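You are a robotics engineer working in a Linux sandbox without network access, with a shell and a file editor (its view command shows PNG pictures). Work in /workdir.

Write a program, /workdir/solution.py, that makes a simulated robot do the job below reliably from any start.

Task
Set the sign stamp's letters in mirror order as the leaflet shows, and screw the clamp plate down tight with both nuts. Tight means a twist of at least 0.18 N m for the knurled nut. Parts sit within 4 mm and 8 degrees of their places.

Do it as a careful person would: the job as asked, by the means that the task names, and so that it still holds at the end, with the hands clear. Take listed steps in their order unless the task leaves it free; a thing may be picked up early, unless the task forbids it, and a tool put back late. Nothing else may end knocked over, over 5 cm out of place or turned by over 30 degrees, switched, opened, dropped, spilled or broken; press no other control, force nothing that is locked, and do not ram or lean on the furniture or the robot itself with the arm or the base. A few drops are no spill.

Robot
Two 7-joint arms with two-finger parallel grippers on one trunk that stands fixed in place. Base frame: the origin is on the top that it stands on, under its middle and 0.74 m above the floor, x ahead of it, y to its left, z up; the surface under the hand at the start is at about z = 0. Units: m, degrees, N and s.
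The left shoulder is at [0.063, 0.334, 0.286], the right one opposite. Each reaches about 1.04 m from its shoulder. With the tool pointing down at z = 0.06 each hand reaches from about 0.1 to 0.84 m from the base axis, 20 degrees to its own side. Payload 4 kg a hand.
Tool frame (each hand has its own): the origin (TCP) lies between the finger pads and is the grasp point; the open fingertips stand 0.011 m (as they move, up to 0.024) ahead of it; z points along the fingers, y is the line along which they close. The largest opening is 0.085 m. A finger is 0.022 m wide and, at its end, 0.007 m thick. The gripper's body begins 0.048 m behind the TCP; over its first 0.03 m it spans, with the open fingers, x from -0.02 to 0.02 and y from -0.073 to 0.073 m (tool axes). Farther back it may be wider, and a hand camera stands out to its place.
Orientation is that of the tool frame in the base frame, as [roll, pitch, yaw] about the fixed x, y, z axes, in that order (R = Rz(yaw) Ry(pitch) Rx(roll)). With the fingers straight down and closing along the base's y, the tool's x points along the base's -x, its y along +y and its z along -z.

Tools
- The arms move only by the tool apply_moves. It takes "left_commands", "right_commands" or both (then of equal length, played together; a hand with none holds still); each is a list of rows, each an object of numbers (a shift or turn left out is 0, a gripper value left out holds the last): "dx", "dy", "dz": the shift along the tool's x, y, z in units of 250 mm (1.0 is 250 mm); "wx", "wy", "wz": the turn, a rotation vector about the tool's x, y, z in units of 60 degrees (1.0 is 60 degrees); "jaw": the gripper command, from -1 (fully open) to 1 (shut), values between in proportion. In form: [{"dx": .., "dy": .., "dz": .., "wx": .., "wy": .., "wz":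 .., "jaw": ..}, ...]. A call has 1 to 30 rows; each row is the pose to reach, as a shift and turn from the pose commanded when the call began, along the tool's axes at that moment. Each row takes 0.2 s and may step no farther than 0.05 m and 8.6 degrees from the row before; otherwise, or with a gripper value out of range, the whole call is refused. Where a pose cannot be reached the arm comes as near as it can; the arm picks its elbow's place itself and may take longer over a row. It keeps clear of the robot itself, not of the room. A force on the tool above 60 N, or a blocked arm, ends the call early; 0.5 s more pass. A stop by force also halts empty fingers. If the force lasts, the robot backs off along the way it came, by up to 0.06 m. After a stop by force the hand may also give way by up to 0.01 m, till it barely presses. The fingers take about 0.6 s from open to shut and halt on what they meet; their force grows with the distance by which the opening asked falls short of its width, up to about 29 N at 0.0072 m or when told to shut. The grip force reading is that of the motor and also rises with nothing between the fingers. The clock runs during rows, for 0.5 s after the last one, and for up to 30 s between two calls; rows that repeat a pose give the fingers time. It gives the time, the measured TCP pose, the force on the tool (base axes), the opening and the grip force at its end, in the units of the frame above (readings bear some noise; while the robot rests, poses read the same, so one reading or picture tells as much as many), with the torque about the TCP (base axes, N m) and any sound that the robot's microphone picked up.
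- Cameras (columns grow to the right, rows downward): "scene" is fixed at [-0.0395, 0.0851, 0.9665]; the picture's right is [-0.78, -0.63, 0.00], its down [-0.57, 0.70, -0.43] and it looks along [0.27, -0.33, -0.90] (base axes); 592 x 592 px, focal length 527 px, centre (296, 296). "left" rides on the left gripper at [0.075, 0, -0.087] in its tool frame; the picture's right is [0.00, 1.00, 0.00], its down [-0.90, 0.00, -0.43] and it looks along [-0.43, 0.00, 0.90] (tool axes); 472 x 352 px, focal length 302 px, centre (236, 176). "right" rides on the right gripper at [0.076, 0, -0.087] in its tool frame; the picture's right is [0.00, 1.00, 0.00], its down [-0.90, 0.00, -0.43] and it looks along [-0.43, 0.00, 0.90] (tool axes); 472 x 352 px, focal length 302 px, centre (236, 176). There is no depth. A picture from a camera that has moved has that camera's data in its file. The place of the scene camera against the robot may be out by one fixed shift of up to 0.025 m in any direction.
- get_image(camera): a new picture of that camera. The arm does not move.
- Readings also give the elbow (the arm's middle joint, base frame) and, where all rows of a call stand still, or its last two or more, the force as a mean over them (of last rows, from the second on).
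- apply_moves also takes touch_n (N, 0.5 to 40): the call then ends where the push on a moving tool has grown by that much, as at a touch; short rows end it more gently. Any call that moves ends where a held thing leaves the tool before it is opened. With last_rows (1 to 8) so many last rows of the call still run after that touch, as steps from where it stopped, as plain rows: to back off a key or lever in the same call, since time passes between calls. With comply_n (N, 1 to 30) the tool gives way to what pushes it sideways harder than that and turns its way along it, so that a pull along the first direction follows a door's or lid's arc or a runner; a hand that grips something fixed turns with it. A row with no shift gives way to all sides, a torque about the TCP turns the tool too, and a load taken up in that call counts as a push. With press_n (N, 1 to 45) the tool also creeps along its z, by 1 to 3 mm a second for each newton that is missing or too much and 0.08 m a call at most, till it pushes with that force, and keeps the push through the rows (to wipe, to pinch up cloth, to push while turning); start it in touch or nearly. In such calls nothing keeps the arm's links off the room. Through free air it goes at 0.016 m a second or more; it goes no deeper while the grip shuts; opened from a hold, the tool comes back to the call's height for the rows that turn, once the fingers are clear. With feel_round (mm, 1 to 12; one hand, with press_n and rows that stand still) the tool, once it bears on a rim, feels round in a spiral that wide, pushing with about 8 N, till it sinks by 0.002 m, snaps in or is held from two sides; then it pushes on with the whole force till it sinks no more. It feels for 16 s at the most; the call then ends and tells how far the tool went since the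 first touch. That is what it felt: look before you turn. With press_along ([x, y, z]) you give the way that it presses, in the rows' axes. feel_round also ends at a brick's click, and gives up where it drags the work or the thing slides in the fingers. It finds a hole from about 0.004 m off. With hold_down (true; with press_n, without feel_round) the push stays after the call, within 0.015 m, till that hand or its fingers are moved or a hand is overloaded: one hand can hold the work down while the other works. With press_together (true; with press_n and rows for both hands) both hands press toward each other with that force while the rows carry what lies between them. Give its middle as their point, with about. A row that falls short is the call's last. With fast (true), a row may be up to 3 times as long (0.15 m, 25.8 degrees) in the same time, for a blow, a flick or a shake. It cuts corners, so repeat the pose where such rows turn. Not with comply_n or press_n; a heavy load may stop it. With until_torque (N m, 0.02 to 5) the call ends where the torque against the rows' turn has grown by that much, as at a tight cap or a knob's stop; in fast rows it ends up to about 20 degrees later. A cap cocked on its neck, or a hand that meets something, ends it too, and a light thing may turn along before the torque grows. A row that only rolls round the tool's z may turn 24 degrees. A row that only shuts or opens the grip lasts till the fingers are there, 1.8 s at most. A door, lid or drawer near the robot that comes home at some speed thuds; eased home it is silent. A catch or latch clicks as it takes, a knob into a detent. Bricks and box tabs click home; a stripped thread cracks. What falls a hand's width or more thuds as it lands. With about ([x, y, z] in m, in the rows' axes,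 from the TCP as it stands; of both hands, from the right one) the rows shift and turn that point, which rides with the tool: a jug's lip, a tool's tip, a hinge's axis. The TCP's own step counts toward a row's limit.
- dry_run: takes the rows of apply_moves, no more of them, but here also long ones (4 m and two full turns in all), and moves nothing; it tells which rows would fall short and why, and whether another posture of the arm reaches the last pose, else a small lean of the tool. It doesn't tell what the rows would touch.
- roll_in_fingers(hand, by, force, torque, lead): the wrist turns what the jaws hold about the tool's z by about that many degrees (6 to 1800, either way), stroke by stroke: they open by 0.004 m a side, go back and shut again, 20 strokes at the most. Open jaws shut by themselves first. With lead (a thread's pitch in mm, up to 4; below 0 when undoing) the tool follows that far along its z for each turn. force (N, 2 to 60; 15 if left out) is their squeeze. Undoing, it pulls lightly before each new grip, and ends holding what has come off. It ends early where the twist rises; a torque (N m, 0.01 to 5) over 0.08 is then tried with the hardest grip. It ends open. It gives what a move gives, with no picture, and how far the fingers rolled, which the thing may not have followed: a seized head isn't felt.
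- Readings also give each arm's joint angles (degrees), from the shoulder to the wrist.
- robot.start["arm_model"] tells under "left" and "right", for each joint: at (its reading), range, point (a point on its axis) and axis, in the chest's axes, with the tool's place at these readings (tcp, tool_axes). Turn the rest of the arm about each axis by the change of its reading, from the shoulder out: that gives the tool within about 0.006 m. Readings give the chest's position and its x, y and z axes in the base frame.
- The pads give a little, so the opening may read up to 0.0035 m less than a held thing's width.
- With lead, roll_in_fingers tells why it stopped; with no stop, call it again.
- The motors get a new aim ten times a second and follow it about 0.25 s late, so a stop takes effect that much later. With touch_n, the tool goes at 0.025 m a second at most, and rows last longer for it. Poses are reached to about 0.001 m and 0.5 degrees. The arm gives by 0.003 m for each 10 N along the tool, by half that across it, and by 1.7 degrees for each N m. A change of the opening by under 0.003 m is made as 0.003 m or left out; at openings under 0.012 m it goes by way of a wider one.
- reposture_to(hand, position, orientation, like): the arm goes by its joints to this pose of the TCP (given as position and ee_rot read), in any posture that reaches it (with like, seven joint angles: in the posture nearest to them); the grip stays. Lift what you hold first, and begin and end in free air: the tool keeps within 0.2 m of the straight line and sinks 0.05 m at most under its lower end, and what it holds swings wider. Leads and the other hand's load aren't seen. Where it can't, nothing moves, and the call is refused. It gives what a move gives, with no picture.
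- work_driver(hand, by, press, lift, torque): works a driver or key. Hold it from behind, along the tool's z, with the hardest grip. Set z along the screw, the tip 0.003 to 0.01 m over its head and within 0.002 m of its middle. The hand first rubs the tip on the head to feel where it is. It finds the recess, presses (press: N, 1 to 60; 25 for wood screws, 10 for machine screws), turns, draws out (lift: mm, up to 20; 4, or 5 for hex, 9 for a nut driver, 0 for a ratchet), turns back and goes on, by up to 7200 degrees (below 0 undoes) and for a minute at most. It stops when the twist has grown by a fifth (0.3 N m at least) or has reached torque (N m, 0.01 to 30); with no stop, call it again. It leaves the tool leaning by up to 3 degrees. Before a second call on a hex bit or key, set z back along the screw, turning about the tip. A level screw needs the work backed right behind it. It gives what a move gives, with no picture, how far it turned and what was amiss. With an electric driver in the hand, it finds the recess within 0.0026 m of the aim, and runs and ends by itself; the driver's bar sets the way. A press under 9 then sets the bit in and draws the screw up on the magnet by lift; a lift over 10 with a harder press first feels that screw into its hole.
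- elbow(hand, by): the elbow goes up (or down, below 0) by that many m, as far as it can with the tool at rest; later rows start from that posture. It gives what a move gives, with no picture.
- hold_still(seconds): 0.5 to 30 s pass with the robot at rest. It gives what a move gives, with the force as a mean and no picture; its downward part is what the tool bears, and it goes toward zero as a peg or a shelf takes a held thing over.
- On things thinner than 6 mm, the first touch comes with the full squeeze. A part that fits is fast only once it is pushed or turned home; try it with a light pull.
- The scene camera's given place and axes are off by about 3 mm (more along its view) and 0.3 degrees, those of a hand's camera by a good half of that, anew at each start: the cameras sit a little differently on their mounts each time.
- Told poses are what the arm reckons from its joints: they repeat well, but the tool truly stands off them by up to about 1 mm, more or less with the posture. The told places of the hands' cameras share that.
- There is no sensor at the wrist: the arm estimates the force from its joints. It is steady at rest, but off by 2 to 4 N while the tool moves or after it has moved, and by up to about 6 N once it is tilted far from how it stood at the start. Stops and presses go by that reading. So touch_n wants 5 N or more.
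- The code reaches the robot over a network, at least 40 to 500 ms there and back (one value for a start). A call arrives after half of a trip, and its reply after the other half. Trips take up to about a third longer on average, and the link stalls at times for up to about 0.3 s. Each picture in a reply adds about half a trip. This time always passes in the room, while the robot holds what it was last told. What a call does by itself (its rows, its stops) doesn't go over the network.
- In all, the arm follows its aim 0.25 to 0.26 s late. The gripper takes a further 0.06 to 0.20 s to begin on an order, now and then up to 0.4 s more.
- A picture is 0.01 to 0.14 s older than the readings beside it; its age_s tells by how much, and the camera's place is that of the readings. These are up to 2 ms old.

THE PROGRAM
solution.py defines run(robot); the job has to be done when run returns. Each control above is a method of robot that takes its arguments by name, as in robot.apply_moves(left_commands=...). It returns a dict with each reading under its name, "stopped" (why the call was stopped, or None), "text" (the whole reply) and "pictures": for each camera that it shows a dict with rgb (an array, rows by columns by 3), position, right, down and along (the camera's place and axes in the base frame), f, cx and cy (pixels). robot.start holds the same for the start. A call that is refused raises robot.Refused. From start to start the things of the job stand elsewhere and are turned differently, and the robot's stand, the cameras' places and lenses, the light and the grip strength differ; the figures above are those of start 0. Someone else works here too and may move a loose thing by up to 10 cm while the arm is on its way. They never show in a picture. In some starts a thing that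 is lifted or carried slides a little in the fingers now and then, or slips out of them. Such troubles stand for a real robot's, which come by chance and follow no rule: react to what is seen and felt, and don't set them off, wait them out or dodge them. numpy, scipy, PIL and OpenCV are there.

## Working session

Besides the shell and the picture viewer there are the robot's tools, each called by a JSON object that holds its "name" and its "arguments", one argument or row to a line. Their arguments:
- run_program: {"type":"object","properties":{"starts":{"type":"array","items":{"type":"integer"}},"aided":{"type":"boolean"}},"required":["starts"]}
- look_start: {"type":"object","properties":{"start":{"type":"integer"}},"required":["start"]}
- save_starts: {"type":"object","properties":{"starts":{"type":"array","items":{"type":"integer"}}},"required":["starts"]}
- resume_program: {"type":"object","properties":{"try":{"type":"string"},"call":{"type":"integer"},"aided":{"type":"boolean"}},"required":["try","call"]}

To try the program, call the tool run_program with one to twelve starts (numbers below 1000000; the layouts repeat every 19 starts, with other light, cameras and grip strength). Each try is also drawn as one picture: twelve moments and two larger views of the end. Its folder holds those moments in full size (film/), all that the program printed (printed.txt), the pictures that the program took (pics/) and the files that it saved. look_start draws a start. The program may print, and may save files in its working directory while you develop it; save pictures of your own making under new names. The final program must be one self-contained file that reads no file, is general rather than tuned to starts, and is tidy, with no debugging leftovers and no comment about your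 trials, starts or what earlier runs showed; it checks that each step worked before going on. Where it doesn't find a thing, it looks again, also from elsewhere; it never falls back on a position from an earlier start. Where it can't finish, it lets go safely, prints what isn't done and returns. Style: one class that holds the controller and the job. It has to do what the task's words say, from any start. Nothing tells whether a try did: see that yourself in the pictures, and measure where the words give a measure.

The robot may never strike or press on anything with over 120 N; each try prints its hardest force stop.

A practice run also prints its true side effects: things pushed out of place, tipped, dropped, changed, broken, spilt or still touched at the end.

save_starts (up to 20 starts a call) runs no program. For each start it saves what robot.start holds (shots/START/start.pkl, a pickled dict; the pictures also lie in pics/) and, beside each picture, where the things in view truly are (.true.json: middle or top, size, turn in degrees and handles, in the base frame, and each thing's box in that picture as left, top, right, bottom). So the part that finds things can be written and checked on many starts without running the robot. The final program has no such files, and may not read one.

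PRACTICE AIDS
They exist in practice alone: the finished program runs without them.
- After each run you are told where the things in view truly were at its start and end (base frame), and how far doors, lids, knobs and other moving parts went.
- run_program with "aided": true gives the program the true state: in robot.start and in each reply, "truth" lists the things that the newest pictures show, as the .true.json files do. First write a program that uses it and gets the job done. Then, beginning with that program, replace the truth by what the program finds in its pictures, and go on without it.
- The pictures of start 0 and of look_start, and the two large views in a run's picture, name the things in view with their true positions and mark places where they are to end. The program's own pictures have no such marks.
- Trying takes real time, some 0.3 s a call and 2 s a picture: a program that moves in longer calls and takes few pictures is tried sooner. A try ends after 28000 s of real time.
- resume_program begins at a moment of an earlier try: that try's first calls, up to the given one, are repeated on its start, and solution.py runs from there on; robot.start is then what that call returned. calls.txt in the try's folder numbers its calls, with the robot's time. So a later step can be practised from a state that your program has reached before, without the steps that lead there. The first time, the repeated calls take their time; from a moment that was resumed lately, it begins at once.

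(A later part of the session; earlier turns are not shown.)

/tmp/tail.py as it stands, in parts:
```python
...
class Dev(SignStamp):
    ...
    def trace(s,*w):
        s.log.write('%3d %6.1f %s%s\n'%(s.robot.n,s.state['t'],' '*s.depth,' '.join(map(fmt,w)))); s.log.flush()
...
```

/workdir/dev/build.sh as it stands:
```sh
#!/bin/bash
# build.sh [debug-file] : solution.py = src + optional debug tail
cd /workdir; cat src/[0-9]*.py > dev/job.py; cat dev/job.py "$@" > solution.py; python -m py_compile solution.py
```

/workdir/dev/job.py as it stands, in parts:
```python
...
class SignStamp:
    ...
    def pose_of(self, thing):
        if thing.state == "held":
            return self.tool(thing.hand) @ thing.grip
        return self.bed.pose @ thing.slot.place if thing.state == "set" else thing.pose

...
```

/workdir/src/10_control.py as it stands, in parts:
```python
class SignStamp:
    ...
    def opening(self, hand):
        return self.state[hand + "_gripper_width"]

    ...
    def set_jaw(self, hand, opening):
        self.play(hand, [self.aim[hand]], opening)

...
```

View /workdir/dev/a.png

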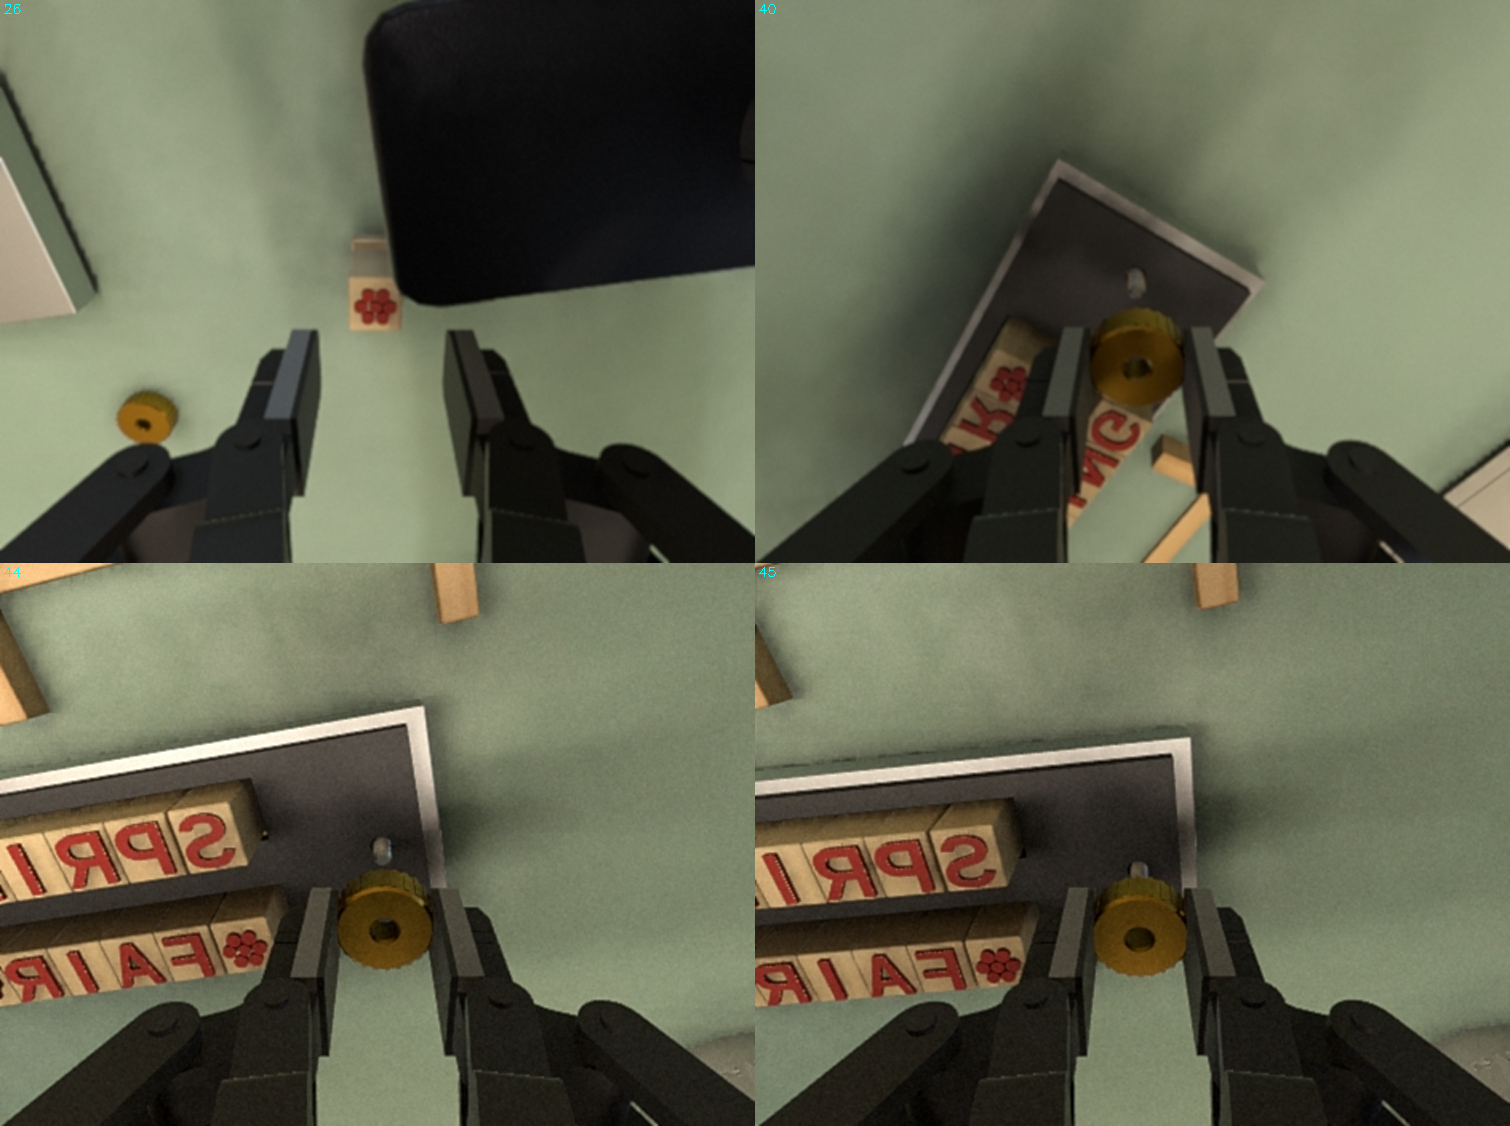

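```bash
cd /workdir; cat src/30_look.py
```

```text
    # ---------------------------------------------------------------- pictures

    def look(self, camera):
        self.latest = self.view_of(camera, self.call("get_image", camera=camera)["pictures"][camera])
        return self.latest

    def view_of(self, camera, picture):
        """A picture with its camera's data and its pixels sorted by colour, judged against the green of the table."""
        told = shift(*picture["position"])
        told[:3, :3] = Rotation.from_matrix(np.transpose([picture["right"], picture["down"], picture["along"]])).as_matrix()
        rgb = np.asarray(picture["rgb"], np.float32)
        red, green, blue = np.moveaxis(np.log(cv2.GaussianBlur(rgb, (0, 0), 0.8) + 4), -1, 0)
        warm, cool = red - green, blue - green
        lit = (green > 4.2) & (np.maximum(red, green) < 5.45)
        self.learn_tint(camera, warm[lit], cool[lit])
        tint = self.table_tint.get(camera, (0, -0.03, -0.18))
        warm, cool = warm - tint[1], cool - tint[2]
        table = (warm > -0.07) & (warm + 0.4 * abs(cool) < 0.085) & (cool < 0.07) & (green > 3.3)
        light = green - (np.percentile(green[table], 70) if table.mean() > 0.03 else 4.95)
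        grey = (cool > 0.045) & (warm < 0.22) & (warm > -0.03)
        r, g, b = np.moveaxis(rgb * np.exp([-tint[1], 0, -tint[2]]).astype(np.float32), -1, 0)
        view = SimpleNamespace(
            number=next(self.numbers), camera=camera, told=told, focal=picture["f"], centre=np.array([picture["cx"], picture["cy"]]), size=rgb.shape[1::-1],
            table=table, bright=grey & (light > -0.38), dark=grey & (light < -0.25),
            paper=(warm > 0.1) & (warm < 0.25) & (cool > -0.09) & (cool < 0.08) & (light > -0.45),
            wood=(warm > 0.13) & (warm < 0.42) & (cool < -0.07) & (cool > -0.48),
            brass=(warm > -0.05) & (warm < 0.75) & (cool < -0.12 - 1.35 * np.clip(warm, 0.05, 0.35)),
            glare=(light > 0.28) & (green > 5.3),
            redness=np.clip((r - 1.3 * g - 0.5 * np.maximum(0.7 * g - b, 0)) / (r + 12), 0, 0.5),
            signal=np.dstack([(r + g + b) / 3, 1.6 * (r - g), 0.9 * (g - b)]), fingers=[])
        if camera in SIDE:
            view.tool, opening = self.tool(camera), self.opening(camera)
            tip = self.fingertip(opening)
            for side in (-1, 1):
                near = side * opening / 2
                parts = [box((-0.012, 0.012), (near - side * 0.0005, near + side * 0.011), (tip - 0.04, tip + 0.001)),
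                         box((-0.016, 0.016), (near + side * 0.003, near + side * 0.024), (tip - 0.06, tip - 0.032)),
                         box((-0.021, 0.021), (near * 0.5 + side * 0.004, side * 0.075), (-0.1, tip - 0.05))]
                view.fingers += [(view.tool @ pose, half) for pose, half in parts]
        return view

    def learn_tint(self, camera, warm, cool):
        """Takes the greenest common colour of a camera's pictures as that of the table."""
        counts = ndimage.uniform_filter(np.histogram2d(warm, cool, 45, [(-0.3, 0.15), (-0.45, 0.0)])[0], 3) * 9
        peaks = np.argwhere((counts == ndimage.maximum_filter(counts, 7)) & (counts > 3000))
        if len(peaks):
            i, j = peaks[0]
            near = (abs(warm + 0.295 - 0.01 * i) < 0.03) & (abs(cool + 0.445 - 0.01 * j) < 0.04)
            found, known = (near.sum(), np.median(warm[near]), np.median(cool[near])), self.table_tint.get(camera)
            if known is None or found[1] < known[1] - 0.05 or (found[0] > known[0] and found[1] < known[1] + 0.05):
                self.table_tint[camera] = found

    def eye(self, view):
        return view.told @ self.mount.get(view.camera, np.eye(4))

    def project(self, view, points, eye=None):
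        eye = self.eye(view) if eye is None else eye
        local = (np.asarray(points) - eye[:3, 3]) @ eye[:3, :3]
        return view.centre + view.focal * local[..., :2] / np.maximum(local[..., 2:], 1e-4)

    def on_level(self, view, pixel, height):
        """Where the ray through a pixel meets a level plane."""
        eye = self.eye(view)
        ray = eye[:3, :3] @ np.r_[(np.asarray(pixel) - view.centre) / view.focal, 1]
        return eye[:3, 3] + ray * (height - eye[2, 3]) / min(ray[2], -1e-3)

    def pixel_size(self, view, point):
        return norm(self.eye(view)[:3, 3] - point) / view.focal

    @staticmethod
    def sample(layer, pixels, smooth=cv2.INTER_LINEAR):
        """The values of a picture layer at rows and columns of pixel places; zero outside it."""
        places = np.clip(pixels - 0.5, -9, 9999).astype(np.float32)
        return cv2.remap(layer.astype(np.float32, copy=False), places[..., 0], places[..., 1], smooth)

    def in_sight(self, view, points, boxes=(), border=3):
        """Which points lie inside the picture and behind neither the fingers nor these boxes."""
        pixels, eye = self.project(view, points), self.eye(view)[:3, 3]
        seen = np.all((pixels > border) & (pixels < np.subtract(view.size, border)), axis=-1)
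        for pose, half in (*view.fingers, *boxes):
            start, ray = (points - pose[:3, 3]) @ pose[:3, :3], (eye - points) @ pose[:3, :3] + 1e-9
            near, far = (1e-4 - half - start) / ray, (half - 1e-4 - start) / ray
            seen &= np.minimum(near, far).max(axis=-1).clip(min=0) >= np.maximum(near, far).min(axis=-1).clip(max=1)
        return seen

    # ---------------------------------------------------------------- fitting a part's edges

    @staticmethod
    def prism(corners, bottom, top, spacing, role="solid"):
        """Points on the edges of an upright prism, whose corners run with the solid on their left.

        A row holds the point, the edge's direction, the normals of the two faces that meet there, the offset to the
        edge across the wall, and a role: 1 for a pocket, whose rim shows only above a wall in sight, 2 for a glyph.
        """
        corners, up, mark = np.array(corners, float), np.array([0, 0, 1.0]), {"pocket": 1, "glyph": 2}.get(role, 0)
        sides = np.c_[np.roll(corners, -1, axis=0) - corners, np.zeros(len(corners))]
        along = sides / norm(sides, axis=1, keepdims=True)
        outward, rows = np.cross(along, up), []
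        for k, corner in enumerate(corners):
            count = max(int(norm(sides[k]) / spacing), 1)
            for point in np.r_[corner, 0] + sides[k] * (np.arange(count)[:, None] + 0.5) / count:
                rows.append(np.r_[point + top * up, along[k], outward[k], up, (bottom - top) * up, mark])
                if role != "rim":
                    rows.append(np.r_[point + bottom * up, along[k], outward[k], -up, (top - bottom) * up, mark])
            if role == "solid" and len(corners) == 4:
                for height in np.arange(bottom + spacing, top - spacing / 2, spacing):
                    rows.append(np.r_[corner, height, up, outward[k], outward[k - 1], 0, 0, 0, mark])
        return np.array(rows)

    def outline(self, kind, glyph=None):
        """The edge points of a kind of part, in its own frame."""
        if (kind, glyph) not in self.outlines:
            if kind == "stamp":
                foot = self.prism(oblong(STAMP_WIDTH, FOOT_DEPTH), 0, FOOT_TOP, 0.002)
                parts = [foot[(foot[:, 2] < FOOT_TOP) | (abs(foot[:, 1]) > STAMP_DEPTH / 2)]]
                body = self.prism(oblong(STAMP_WIDTH, STAMP_DEPTH), FOOT_TOP, STAMP_BODY, 0.002)
                parts += [body[body[:, 2] > FOOT_TOP]]
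                parts += [self.prism(ring, STAMP_BODY, STAMP_TOP, 0.0015, "glyph") for ring in self.glyph_rings(glyph)]
            elif kind == "nut":
                parts = [self.prism(circle(NUT_RADIUS - 0.0003, 36), 0, NUT_THICK, 1),
                         self.prism(circle(NUT_BORE, 24)[::-1], 0, NUT_THICK, 1, "rim")]
            elif kind == "bed":
                parts = [self.prism(oblong(BED_LENGTH, BED_WIDTH), 0, BED_TOP, 0.004)]
                parts += [self.prism(oblong(POCKET_LENGTH, POCKET_WIDTH, y)[::-1], POCKET_FLOOR, BED_TOP, 0.004, "pocket") for y, _ in ROWS]
            else:
                parts = [self.prism(oblong(PLATE_LENGTH, PLATE_WIDTH), 0, PLATE_THICK, 0.004)]
                parts += [self.prism(oblong(WINDOW_LENGTH, WINDOW_WIDTH, y)[::-1], 0, PLATE_THICK, 0.004, "window") for y, _ in ROWS]
            self.outlines[kind, glyph] = np.vstack(parts)
        return self.outlines[kind, glyph]

    @staticmethod
    def glyph_rings(glyph):
        return [np.array(ring.split(), float).reshape(-1, 2) * 1e-4 for ring in GLYPHS.get(glyph, ())]

    def model(self, thing):
        """A part's edge points and the boxes that may hide them, in its own frame.

        The bed counts with the glyphs set on it. Since stamps can slide along their row, only edges that run along it count.
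        """
        edges, boxes = self.outline(thing.kind, thing.glyph), OPAQUE["stamp"] if thing.kind == "stamp" else []
        for part in self.known(state=("set",)) if thing is self.bed else ():
            boxes = boxes + [(part.slot.place @ pose, half) for pose, half in OPAQUE[part.kind]]
            more = self.outline(part.kind, part.glyph)
            edges = np.vstack([edges, more[(more[:, 15] == 2) & (abs(more[:, 3]) > 0.95)][::2] + np.r_[part.slot.place[:3, 3], np.zeros(13)]])
        return edges, boxes

    def match_edges(self, view, edges, pose, reach, boxes):
        """For the edge points in sight: the points, the pixels where the picture shows them, the directions across, and how clearly."""
        ray = carry(inv(pose), [self.eye(view)[:3, 3]]) - edges[:, :3]
        wall, face = (ray * edges[:, 6:9]).sum(axis=1) > 0, (ray * edges[:, 9:12]).sum(axis=1) > 0
        points, role = carry(pose, edges[:, :3]), edges[:, 15]
        pixels = self.project(view, points)
        along = self.project(view, points + 1e-4 * edges[:, 3:6] @ pose[:3, :3].T) - pixels
        along /= norm(along, axis=1, keepdims=True) + 1e-12
        across = along[:, ::-1] * [-1, 1]
        width = abs(((self.project(view, points + edges[:, 12:15] @ pose[:3, :3].T) - pixels) * across).sum(axis=1))
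        plain = ~(wall & (width < 2.5) & (edges[:, 14] != 0))
        keep = np.select([role == 2, role == 1], [wall != face, wall & plain], (wall | face) & plain) & self.in_sight(view, points, boxes)
        pixels, along, across, role = pixels[keep], along[keep], across[keep], role[keep]
        if not keep.any():
            return edges[keep, :3], pixels, across, np.zeros(0)
        steps = np.arange(-reach - 1, reach + 1.01, 0.5)
        places = pixels[:, None] + steps[:, None] * across[:, None]
        profile = sum(self.sample(view.signal, places + k * along[:, None], cv2.INTER_CUBIC) for k in (-0.8, 0, 0.8)) / 3
        slope = profile[:, 2:] - profile[:, :-2]
        slope = np.where(role[:, None] == 2, norm(slope[..., :2], axis=2), norm(slope, axis=2))
        peaks = (slope[:, 1:-1] >= slope[:, :-2]) & (slope[:, 1:-1] > slope[:, 2:])
        merit = peaks * slope[:, 1:-1] * np.exp(-0.7 * (steps[2:-2] / reach) ** 2)
        best, each = merit.argmax(axis=1) + 1, np.arange(len(pixels))
        before, top, after = slope[each, best - 1], slope[each, best], slope[each, best + 1]
        offset = steps[best + 1] + np.clip(0.25 * (before - after) / np.minimum(before - 2 * top + after, -1e-6), -0.5, 0.5)
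        clarity = np.clip((top / (3 + 0.04 * profile[each, best + 1, 0]) - 0.6), 0, 1) * (merit.max(axis=1) > 0)
        return edges[keep, :3], pixels + offset[:, None] * across, across, clarity

    def fit(self, views, thing, guess, spread, reaches=(5, 3, 2, 1.5), others=(), calibrate=False, about=None):
        """Moves a part from a guessed pose, by about spread in each of its six freedoms, till its edges lie on those in the views.

        The freedoms are those of the part's own frame, or of about. With calibrate, the camera's mount is fitted too.
        Gives the pose, the share of edge points that found an edge, and their number.
        """
        (edges, own_boxes), camera = self.model(thing), views[0].camera
        scale = np.r_[np.maximum(spread, 1e-7), [0.003, 0.003, 0.005, 0.3, 0.3, 0.3] * calibrate]
        mount, guessed = self.mount[camera], np.zeros(len(scale))
        about = guess if about is None else about
        seat = inv(about) @ guess

        def posed(values):
            return about @ from_vector(values[:6] * scale[:6]) @ seat

        def errors(values, matches):
            pose, change = posed(values), from_vector(values[6:] * scale[6:]) if calibrate else None
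            return np.concatenate([
                ((self.project(view, carry(pose, points), view.told @ mount @ change if calibrate else None) - pixels) * across).sum(axis=1)
                for view, (points, pixels, across, _) in zip(views, matches)])

        for reach in reaches:
            pose = posed(guessed)
            boxes = [*others, *[(pose @ part, half) for part, half in own_boxes]]
            matches = [self.match_edges(view, edges, pose, reach, boxes) for view in views]
            clarity = np.concatenate([match[3] for match in matches])
            if len(clarity) < 12:
                return guess, 0.0, len(clarity)
            for tolerance in (0.6 * reach, 0.4 * reach, 0.3 * reach):
                error = errors(guessed, matches)
                slopes = np.array([errors(guessed + step, matches) - error for step in 1e-3 * np.eye(len(scale))]) / 1e-3
                weighted = slopes * clarity / (1 + (error / tolerance) ** 2) ** 2
                guessed -= np.linalg.solve(weighted @ slopes.T + np.eye(len(scale)), weighted @ error + guessed)
            if calibrate:
                self.mount[camera] = mount @ from_vector(guessed[6:] * scale[6:])
        return posed(guessed), float(np.mean(clarity * (abs(errors(guessed, matches)) < 1))), len(clarity)
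```

```bash
cd /workdir; cat > dev/x9.py <<'E'
class X(Dev):
    """lets go of the load at random moments of a carry"""
    def __init__(s,robot):
        super().__init__(robot)
        s.rng=np.random.default_rng(int(abs(robot.start['left_position'][0])*1e6)+SEED)
        s.carries={'stamp':0,'nut':0,'plate':0}
        s.when={'stamp':set(s.rng.choice(14,3,replace=False)),'nut':{int(s.rng.integers(2))},'plate':set()}
    def follow(s,h,poses,opening=None):
        l=s.held[h]
        if l is not None:
            n=s.carries[l.kind]; s.carries[l.kind]+=1
            if n in s.when[l.kind]:
                k=int(s.rng.integers(1,len(poses)+1))
                if super().follow(h,poses[:k],opening):
                    s.trace('DROP',l,s.pose_of(l))
                    s.set_jaw(h,s.opening(h)+0.012); s.set_jaw(h,0.0)
                return False
        return super().follow(h,poses,opening)
Dev=X
E
(cat dev/dbg.py; echo "SEED=1"; cat dev/x9.py) > /tmp/tail.py && bash dev/build.sh /tmp/tail.py; cat dev/ev.sh
```

```text
#!/bin/bash
# ev.sh RUN... : notable events
for r in "$@"; do echo "== $r"; grep -E "forget|FAIL|nudge|unset|STRAY|SOUND|left the tool|blocked|feel_in|put_aside|close_row|survey|Error|sits.* (0\.[0-5]|0\.6[0-4])[0-9]* [0-9]+ " runs/$r/log.txt | grep -v "observe" | sed -E "s/stopped in row ([0-9]+) \(\w+ hand\): (.{30}).*/STOP \1 \2/; s/ +/ /g; s/\{\} err.*STOP/STOP/" | cut -c1-${W:-110} | head -${N:-25}; done
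```

{"name": "run_program", "arguments": {
  "starts": [1,2,5,6,7,12],
  "aided": true
}}

```text
start 1: the program ran to its end; ended at 1979 s after 1153 calls; force stops 0; side effects: none; picture: runs/032_start1/film.png
truly, at the start (base frame, m): type bed middle [0.301, 0.153, 0.018], turned -88.0 degrees; letter s stamp middle [0.144, 0.01, 0.019], turned 55.0 degrees; letter p stamp middle [0.225, 0.414, 0.019], turned -96.0 degrees; letter r stamp middle [0.498, -0.137, 0.019], turned -48.0 degrees; letter i stamp middle [0.459, 0.349, 0.019], turned -88.0 degrees; letter n stamp middle [0.36, -0.121, 0.019], turned -171.0 degrees; letter g stamp middle [0.196, 0.046, 0.019], turned -34.0 degrees; daisy stamp middle [0.323, 0.385, 0.019], turned -161.0 degrees; letter f stamp middle [0.496, 0.45, 0.019], turned 66.0 degrees; letter a stamp middle [0.206, 0.244, 0.019], turned 127.0 degrees; letter i stamp middle [0.123, 0.419, 0.019], turned 134.0 degrees; letter r stamp middle [0.352, -0.237, 0.019], turned -123.0 degrees; daisy stamp middle [0.268, -0.088, 0.019], turned -32.0 degrees; clamp plate middle [0.449, 0.117, 0.017], turned -85.0 degrees; knurled nut middle [0.279, 0.313, 0.005], turned -111.0 degrees; knurled nut middle [0.189, 0.138, 0.005], turned -32.0 degrees
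truly, at the end (base frame, m): type bed middle [0.299, 0.139, 0.018], turned -87.0 degrees; letter s stamp middle [0.323, 0.091, 0.03], turned -87.0 degrees; letter p stamp middle [0.322, 0.111, 0.03], turned -87.0 degrees; letter r stamp middle [0.277, 0.168, 0.03], turned -87.0 degrees; letter i stamp middle [0.32, 0.15, 0.03], turned 93.0 degrees; letter n stamp middle [0.319, 0.169, 0.03], turned 93.0 degrees; letter g stamp middle [0.318, 0.189, 0.03], turned -87.0 degrees; daisy stamp middle [0.281, 0.09, 0.03], turned -87.0 degrees; letter f stamp middle [0.28, 0.109, 0.03], turned -87.0 degrees; letter a stamp middle [0.279, 0.129, 0.03], turned -87.0 degrees; letter i stamp middle [0.278, 0.148, 0.03], turned 93.0 degrees; letter r stamp middle [0.321, 0.13, 0.03], turned -87.0 degrees; daisy stamp middle [0.276, 0.188, 0.03], turned 93.0 degrees; clamp plate middle [0.299, 0.138, 0.022], turned -87.0 degrees; knurled nut middle [0.279, 0.313, 0.005], turned -111.0 degrees; knurled nut middle [0.294, 0.239, 0.03], turned 146.0 degrees
Not done, since too much went wrong: the right nut is not in place; the left nut is not tight.
end t 1979.4 cpu 63

start 2: the program ran to its end; ended at 1236 s after 787 calls; force stops 0; side effects: none; picture: runs/032_start2/film.png
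truly, at the start (base frame, m): type bed middle [0.298, 0.048, 0.018], turned -89.0 degrees; letter s stamp middle [0.356, -0.243, 0.019], turned 25.0 degrees; letter p stamp middle [0.173, 0.16, 0.019], turned -26.0 degrees; letter r stamp middle [0.121, -0.164, 0.019], turned -121.0 degrees; letter i stamp middle [0.321, 0.266, 0.019], turned -94.0 degrees; letter n stamp middle [0.308, -0.17, 0.019], turned 1.0 degrees; letter g stamp middle [0.107, 0.094, 0.019], turned -10.0 degrees; daisy stamp middle [0.453, 0.34, 0.019], turned -163.0 degrees; letter f stamp middle [0.485, 0.274, 0.019], turned 137.0 degrees; letter a stamp middle [0.411, 0.247, 0.019], turned -85.0 degrees; letter i stamp middle [0.195, 0.227, 0.019], turned 50.0 degrees; letter r stamp middle [0.433, -0.177, 0.019], turned 160.0 degrees; daisy stamp middle [0.185, -0.108, 0.019], turned 22.0 degrees; clamp plate middle [0.418, 0.028, 0.017], turned -92.0 degrees; knurled nut middle [0.3, 0.451, 0.005], turned 6.0 degrees; knurled nut middle [0.2, -0.31, 0.005], turned -98.0 degrees
truly, at the end (base frame, m): type bed middle [0.298, 0.045, 0.018], turned -89.0 degrees; letter s stamp middle [0.32, -0.004, 0.029], turned -89.0 degrees; letter p stamp middle [0.319, 0.016, 0.029], turned -89.0 degrees; letter r stamp middle [0.276, 0.074, 0.029], turned -89.0 degrees; letter i stamp middle [0.277, 0.054, 0.029], turned -89.0 degrees; letter n stamp middle [0.318, 0.074, 0.029], turned -89.0 degrees; letter g stamp middle [0.318, 0.094, 0.029], turned -89.0 degrees; daisy stamp middle [0.278, -0.005, 0.029], turned -89.0 degrees; letter f stamp middle [0.277, 0.015, 0.029], turned -89.0 degrees; letter a stamp middle [0.277, 0.034, 0.029], turned -89.0 degrees; letter i stamp middle [0.319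, 0.055, 0.029], turned 91.0 degrees; letter r stamp middle [0.319, 0.035, 0.029], turned -89.0 degrees; daisy stamp middle [0.276, 0.093, 0.029], turned -89.0 degrees; clamp plate middle [0.298, 0.045, 0.022], turned -89.0 degrees; knurled nut middle [0.297, 0.145, 0.03], turned 176.0 degrees; knurled nut middle [0.299, -0.055, 0.03], turned -34.0 degrees
Done: the letters are set, the plate is on and both nuts are tight.
end t 1235.5 cpu 53

start 5: the program ran to its end; ended at 1345 s after 917 calls; force stops 0; side effects: none; picture: runs/032_start5/film.png
truly, at the start (base frame, m): type bed middle [0.31, 0.154, 0.018], turned -135.0 degrees; letter s stamp middle [0.171, 0.293, 0.019], turned -76.0 degrees; letter p stamp middle [0.46, 0.448, 0.019], turned -21.0 degrees; letter r stamp middle [0.232, -0.031, 0.019], turned 77.0 degrees; letter i stamp middle [0.488, 0.399, 0.019], turned 172.0 degrees; letter n stamp middle [0.026, 0.134, 0.019], turned 59.0 degrees; letter g stamp middle [0.248, 0.38, 0.019], turned -127.0 degrees; daisy stamp middle [0.389, 0.333, 0.019], turned 62.0 degrees; letter f stamp middle [0.404, 0.399, 0.019], turned 159.0 degrees; letter a stamp middle [0.561, 0.186, 0.019], turned 2.0 degrees; letter i stamp middle [0.402, 0.524, 0.019], turned 170.0 degrees; letter r stamp middle [0.1, -0.086, 0.019], turned -59.0 degrees; daisy stamp middle [0.083, 0.073, 0.019], turned 158.0 degrees; clamp plate middle [0.422, 0.102, 0.017], turned -131.0 degrees; knurled nut middle [0.506, 0.279, 0.005], turned 47.0 degrees; knurled nut middle [0.123, 0.218, 0.005], turned 44.0 degrees
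truly, at the end (base frame, m): type bed middle [0.312, 0.155, 0.018], turned -134.0 degrees; letter s stamp middle [0.293, 0.107, 0.029], turned -134.0 degrees; letter p stamp middle [0.307, 0.121, 0.029], turned -134.0 degrees; letter r stamp middle [0.319, 0.192, 0.029], turned -134.0 degrees; letter i stamp middle [0.305, 0.178, 0.029], turned -134.0 degrees; letter n stamp middle [0.349, 0.163, 0.029], turned -134.0 degrees; letter g stamp middle [0.362, 0.177, 0.029], turned -134.0 degrees; daisy stamp middle [0.332, 0.206, 0.029], turned -134.0 degrees; letter f stamp middle [0.277, 0.15, 0.029], turned -134.0 degrees; letter a stamp middle [0.291, 0.164, 0.029], turned -134.0 degrees; letter i stamp middle [0.335, 0.149, 0.029], turned -134.0 degrees; letter r stamp middle [0.321, 0.135, 0.029], turned -134.0 degrees; daisy stamp middle [0.264, 0.136, 0.029], turned 46.0 degrees; clamp plate middle [0.313, 0.156, 0.022], turned -134.0 degrees; knurled nut middle [0.382, 0.227, 0.03], turned 50.0 degrees; knurled nut middle [0.242, 0.084, 0.03], turned 30.0 degrees
Done: the letters are set, the plate is on and both nuts are tight.
end t 1344.5 cpu 54

start 6: the program ran to its end; ended at 1141 s after 725 calls; force stops 0; side effects: none; picture: runs/032_start6/film.png
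truly, at the start (base frame, m): type bed middle [0.289, 0.011, 0.018], turned -91.0 degrees; letter s stamp middle [0.187, 0.138, 0.019], turned 101.0 degrees; letter p stamp middle [0.357, 0.27, 0.019], turned -65.0 degrees; letter r stamp middle [0.286, -0.162, 0.019], turned -10.0 degrees; letter i stamp middle [0.216, 0.303, 0.019], turned 38.0 degrees; letter n stamp middle [0.333, -0.187, 0.019], turned 7.0 degrees; letter g stamp middle [0.211, -0.244, 0.019], turned -77.0 degrees; daisy stamp middle [0.496, 0.248, 0.019], turned 44.0 degrees; letter f stamp middle [0.442, 0.405, 0.019], turned 54.0 degrees; letter a stamp middle [0.358, 0.178, 0.019], turned -60.0 degrees; letter i stamp middle [0.428, 0.212, 0.019], turned 94.0 degrees; letter r stamp middle [0.45, -0.188, 0.019], turned 82.0 degrees; daisy stamp middle [0.178, -0.073, 0.019], turned -78.0 degrees; clamp plate middle [0.421, 0.01, 0.017], turned -90.0 degrees; knurled nut middle [0.089, 0.152, 0.005], turned -170.0 degrees; knurled nut middle [0.312, -0.297, 0.005], turned -176.0 degrees
truly, at the end (base frame, m): type bed middle [0.29, 0.007, 0.018], turned -91.0 degrees; letter s stamp middle [0.31, -0.043, 0.029], turned -91.0 degrees; letter p stamp middle [0.31, -0.023, 0.029], turned -91.0 degrees; letter r stamp middle [0.311, -0.004, 0.029], turned -91.0 degrees; letter i stamp middle [0.269, 0.017, 0.029], turned 89.0 degrees; letter n stamp middle [0.312, 0.035, 0.029], turned -91.0 degrees; letter g stamp middle [0.312, 0.055, 0.029], turned -91.0 degrees; daisy stamp middle [0.268, -0.042, 0.029], turned 89.0 degrees; letter f stamp middle [0.268, -0.022, 0.029], turned -91.0 degrees; letter a stamp middle [0.269, -0.003, 0.029], turned -91.0 degrees; letter i stamp middle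 [0.311, 0.016, 0.029], turned 89.0 degrees; letter r stamp middle [0.27, 0.036, 0.029], turned -91.0 degrees; daisy stamp middle [0.27, 0.056, 0.029], turned 89.0 degrees; clamp plate middle [0.29, 0.006, 0.022], turned -91.0 degrees; knurled nut middle [0.288, -0.093, 0.03], turned -132.0 degrees; knurled nut middle [0.292, 0.107, 0.03], turned -116.0 degrees
Done: the letters are set, the plate is on and both nuts are tight.
end t 1140.7 cpu 56

start 7: the program ran to its end; ended at 1478 s after 740 calls; force stops 0; side effects: none; picture: runs/032_start7/film.png
truly, at the start (base frame, m): type bed middle [0.29, -0.072, 0.018], turned 103.0 degrees; letter s stamp middle [0.41, -0.228, 0.019], turned -170.0 degrees; letter p stamp middle [0.422, 0.222, 0.019], turned -73.0 degrees; letter r stamp middle [0.426, -0.103, 0.019], turned 35.0 degrees; letter i stamp middle [0.333, 0.339, 0.019], turned -36.0 degrees; letter n stamp middle [0.159, -0.106, 0.019], turned 140.0 degrees; letter g stamp middle [0.18, -0.186, 0.019], turned 138.0 degrees; daisy stamp middle [0.363, 0.284, 0.019], turned 16.0 degrees; letter f stamp middle [0.201, 0.273, 0.019], turned -92.0 degrees; letter a stamp middle [0.239, 0.186, 0.019], turned -137.0 degrees; letter i stamp middle [0.17, 0.176, 0.019], turned -161.0 degrees; daisy stamp middle [0.471, -0.254, 0.019], turned 81.0 degrees; clamp plate middle [0.441, 0.063, 0.017], turned -90.0 degrees; knurled nut middle [0.274, 0.126, 0.005], turned -47.0 degrees; leaflet middle [0.619, 0.034, 0.133], turned -90.0 degrees; plate rest middle [0.441, 0.063, 0.007], turned -90.0 degrees
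truly, at the end (base frame, m): type bed middle [0.291, -0.073, 0.018], turned 103.0 degrees; letter s stamp middle [0.322, -0.117, 0.029], turned -77.0 degrees; letter p stamp middle [0.318, -0.098, 0.029], turned -77.0 degrees; letter r stamp middle [0.313, -0.079, 0.029], turned -77.0 degrees; letter i stamp middle [0.309, -0.06, 0.029], turned 103.0 degrees; letter n stamp middle [0.305, -0.041, 0.029], turned 103.0 degrees; letter g stamp middle [0.301, -0.021, 0.029], turned -77.0 degrees; daisy stamp middle [0.281, -0.127, 0.029], turned 103.0 degrees; letter f stamp middle [0.277, -0.107, 0.029], turned -77.0 degrees; letter a stamp middle [0.273, -0.088, 0.029], turned -77.0 degrees; letter i stamp middle [0.268, -0.069, 0.029], turned 103.0 degrees; letter r stamp middle [0.264, -0.05, 0.029], turned -77.0 degrees; daisy stamp middle [0.26, -0.031, 0.029], turned -77.0 degrees; clamp plate middle [0.291, -0.073, 0.022], turned -77.0 degrees; knurled nut middle [0.268, 0.025, 0.03], turned 16.0 degrees; knurled nut middle [0.313, -0.17, 0.03], turned 92.0 degrees
Done: the letters are set, the plate is on and both nuts are tight.
end t 1477.6 cpu 55

start 12: the program ran to its end; ended at 1213 s after 776 calls; force stops 0; side effects: none; picture: runs/032_start12/film.png
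truly, at the start (base frame, m): type bed middle [0.289, 0.197, 0.018], turned -86.0 degrees; letter s stamp middle [0.465, -0.154, 0.019], turned -130.0 degrees; letter p stamp middle [0.381, 0.522, 0.019], turned -61.0 degrees; letter r stamp middle [0.431, -0.055, 0.019], turned -168.0 degrees; letter i stamp middle [0.131, 0.22, 0.019], turned -177.0 degrees; letter n stamp middle [0.086, -0.195, 0.019], turned 54.0 degrees; letter g stamp middle [0.18, 0.012, 0.019], turned 31.0 degrees; daisy stamp middle [0.315, 0.533, 0.019], turned -169.0 degrees; letter f stamp middle [0.125, 0.529, 0.019], turned -101.0 degrees; letter a stamp middle [0.208, 0.462, 0.019], turned -42.0 degrees; letter i stamp middle [0.412, 0.367, 0.019], turned -154.0 degrees; letter r stamp middle [0.243, -0.013, 0.019], turned 118.0 degrees; daisy stamp middle [0.158, -0.1, 0.019], turned 101.0 degrees; clamp plate middle [0.421, 0.125, 0.017], turned -84.0 degrees; knurled nut middle [0.463, 0.359, 0.005], turned 130.0 degrees; knurled nut middle [0.193, 0.109, 0.005], turned -111.0 degrees
truly, at the end (base frame, m): type bed middle [0.282, 0.197, 0.018], turned -92.0 degrees; letter s stamp middle [0.301, 0.147, 0.029], turned -92.0 degrees; letter p stamp middle [0.302, 0.166, 0.029], turned -92.0 degrees; letter r stamp middle [0.263, 0.228, 0.029], turned -92.0 degrees; letter i stamp middle [0.262, 0.208, 0.029], turned 88.0 degrees; letter n stamp middle [0.304, 0.225, 0.029], turned -92.0 degrees; letter g stamp middle [0.305, 0.245, 0.029], turned -92.0 degrees; daisy stamp middle [0.259, 0.149, 0.029], turned -92.0 degrees; letter f stamp middle [0.26, 0.169, 0.029], turned -93.0 degrees; letter a stamp middle [0.261, 0.189, 0.029], turned -92.0 degrees; letter i stamp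 middle [0.303, 0.206, 0.029], turned -92.0 degrees; letter r stamp middle [0.303, 0.186, 0.029], turned -92.0 degrees; daisy stamp middle [0.263, 0.247, 0.029], turned -92.0 degrees; clamp plate middle [0.282, 0.198, 0.022], turned -92.0 degrees; knurled nut middle [0.405, 0.202, 0.019], turned -179.0 degrees; knurled nut middle [0.286, 0.297, 0.03], turned -11.0 degrees
Not done, since the right nut cannot be found: the right nut is not in place.
end t 1212.9 cpu 59
```

```bash
cd /workdir; for r in 1 2 5 6 7 12; do echo == $r; grep -E "DROP|seat_|turn_down" runs/032_start$r/log.txt | awk '{if($3=="DROP") print $1,$3,$4,$5,$6,$7; else printf "%s ",$1}' | cut -c1-200; echo; done
```

```text
== 1
65 84 102 104 DROP stamp:I:held P(0.4453 0.3109 0.0612
106 118 138 175 193 211 231 272 274 DROP stamp:I:held P(0.2638 0.4735 0.0606
276 288 308 310 328 349 367 392 458 460 DROP nut:None:held P(0.2539 0.2394 0.0694
462 482 492 619 745 871 998 1125 

== 2
71 89 107 125 144 146 DROP stamp:P:held P(0.2912 0.0578 0.0626
148 223 225 DROP stamp:P:held P(0.2557 0.0087 0.0614
227 275 DROP stamp:None:held P(0.2032 -0.0086 0.0561
325 345 373 394 412 431 450 468 493 520 522 DROP nut:None:held P(0.3409 0.3256 0.0701
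524 535 545 648 658 753 

== 5
74 DROP stamp:G:held P(0.2877 0.3383 0.0591
96 117 124 DROP stamp:N:held P(0.3185 0.1671 0.0637
126 179 201 220 284 293 DROP stamp:R:held P(0.3191 0.1327 0.0639
295 342 360 400 442 465 488 515 534 571 596 623 625 DROP nut:None:held P(0.4457 0.2469 0.0695
627 645 655 780 790 884 

== 6
68 70 DROP stamp:G:held P(0.2367 -0.2093 0.0613
72 85 104 122 140 158 160 DROP stamp:P:held P(0.3606 0.0939 0.0621
162 237 261 279 281 DROP stamp:daisy:held P(0.1864 -0.0570 0.0609
283 304 322 340 358 378 396 421 450 452 DROP nut:None:held P(0.3649 -0.1679 0.0698
454 473 483 586 596 687 

== 7
70 88 106 108 DROP stamp:I:held P(0.3652 0.0492 0.0638
110 128 130 DROP stamp:I:held P(0.3488 -0.0017 0.0621
132 152 170 188 208 226 228 DROP stamp:daisy:held P(0.3104 -0.0556 0.0629
253 283 302 321 342 367 416 426 547 549 DROP nut:None:held P(0.1671 -0.1891 0.0698
551 569 579 670 698 

== 12
62 81 99 101 DROP stamp:I:held P(0.3960 0.3242 0.0608
103 122 124 DROP stamp:I:held P(0.3383 0.2338 0.0627
126 175 193 195 DROP stamp:R:held P(0.3252 0.1712 0.0629
197 292 310 330 348 366 384 431 467 486 516 555 566 673 675 DROP nut:None:held P(0.4023 0.2034 0.0706
677 
```

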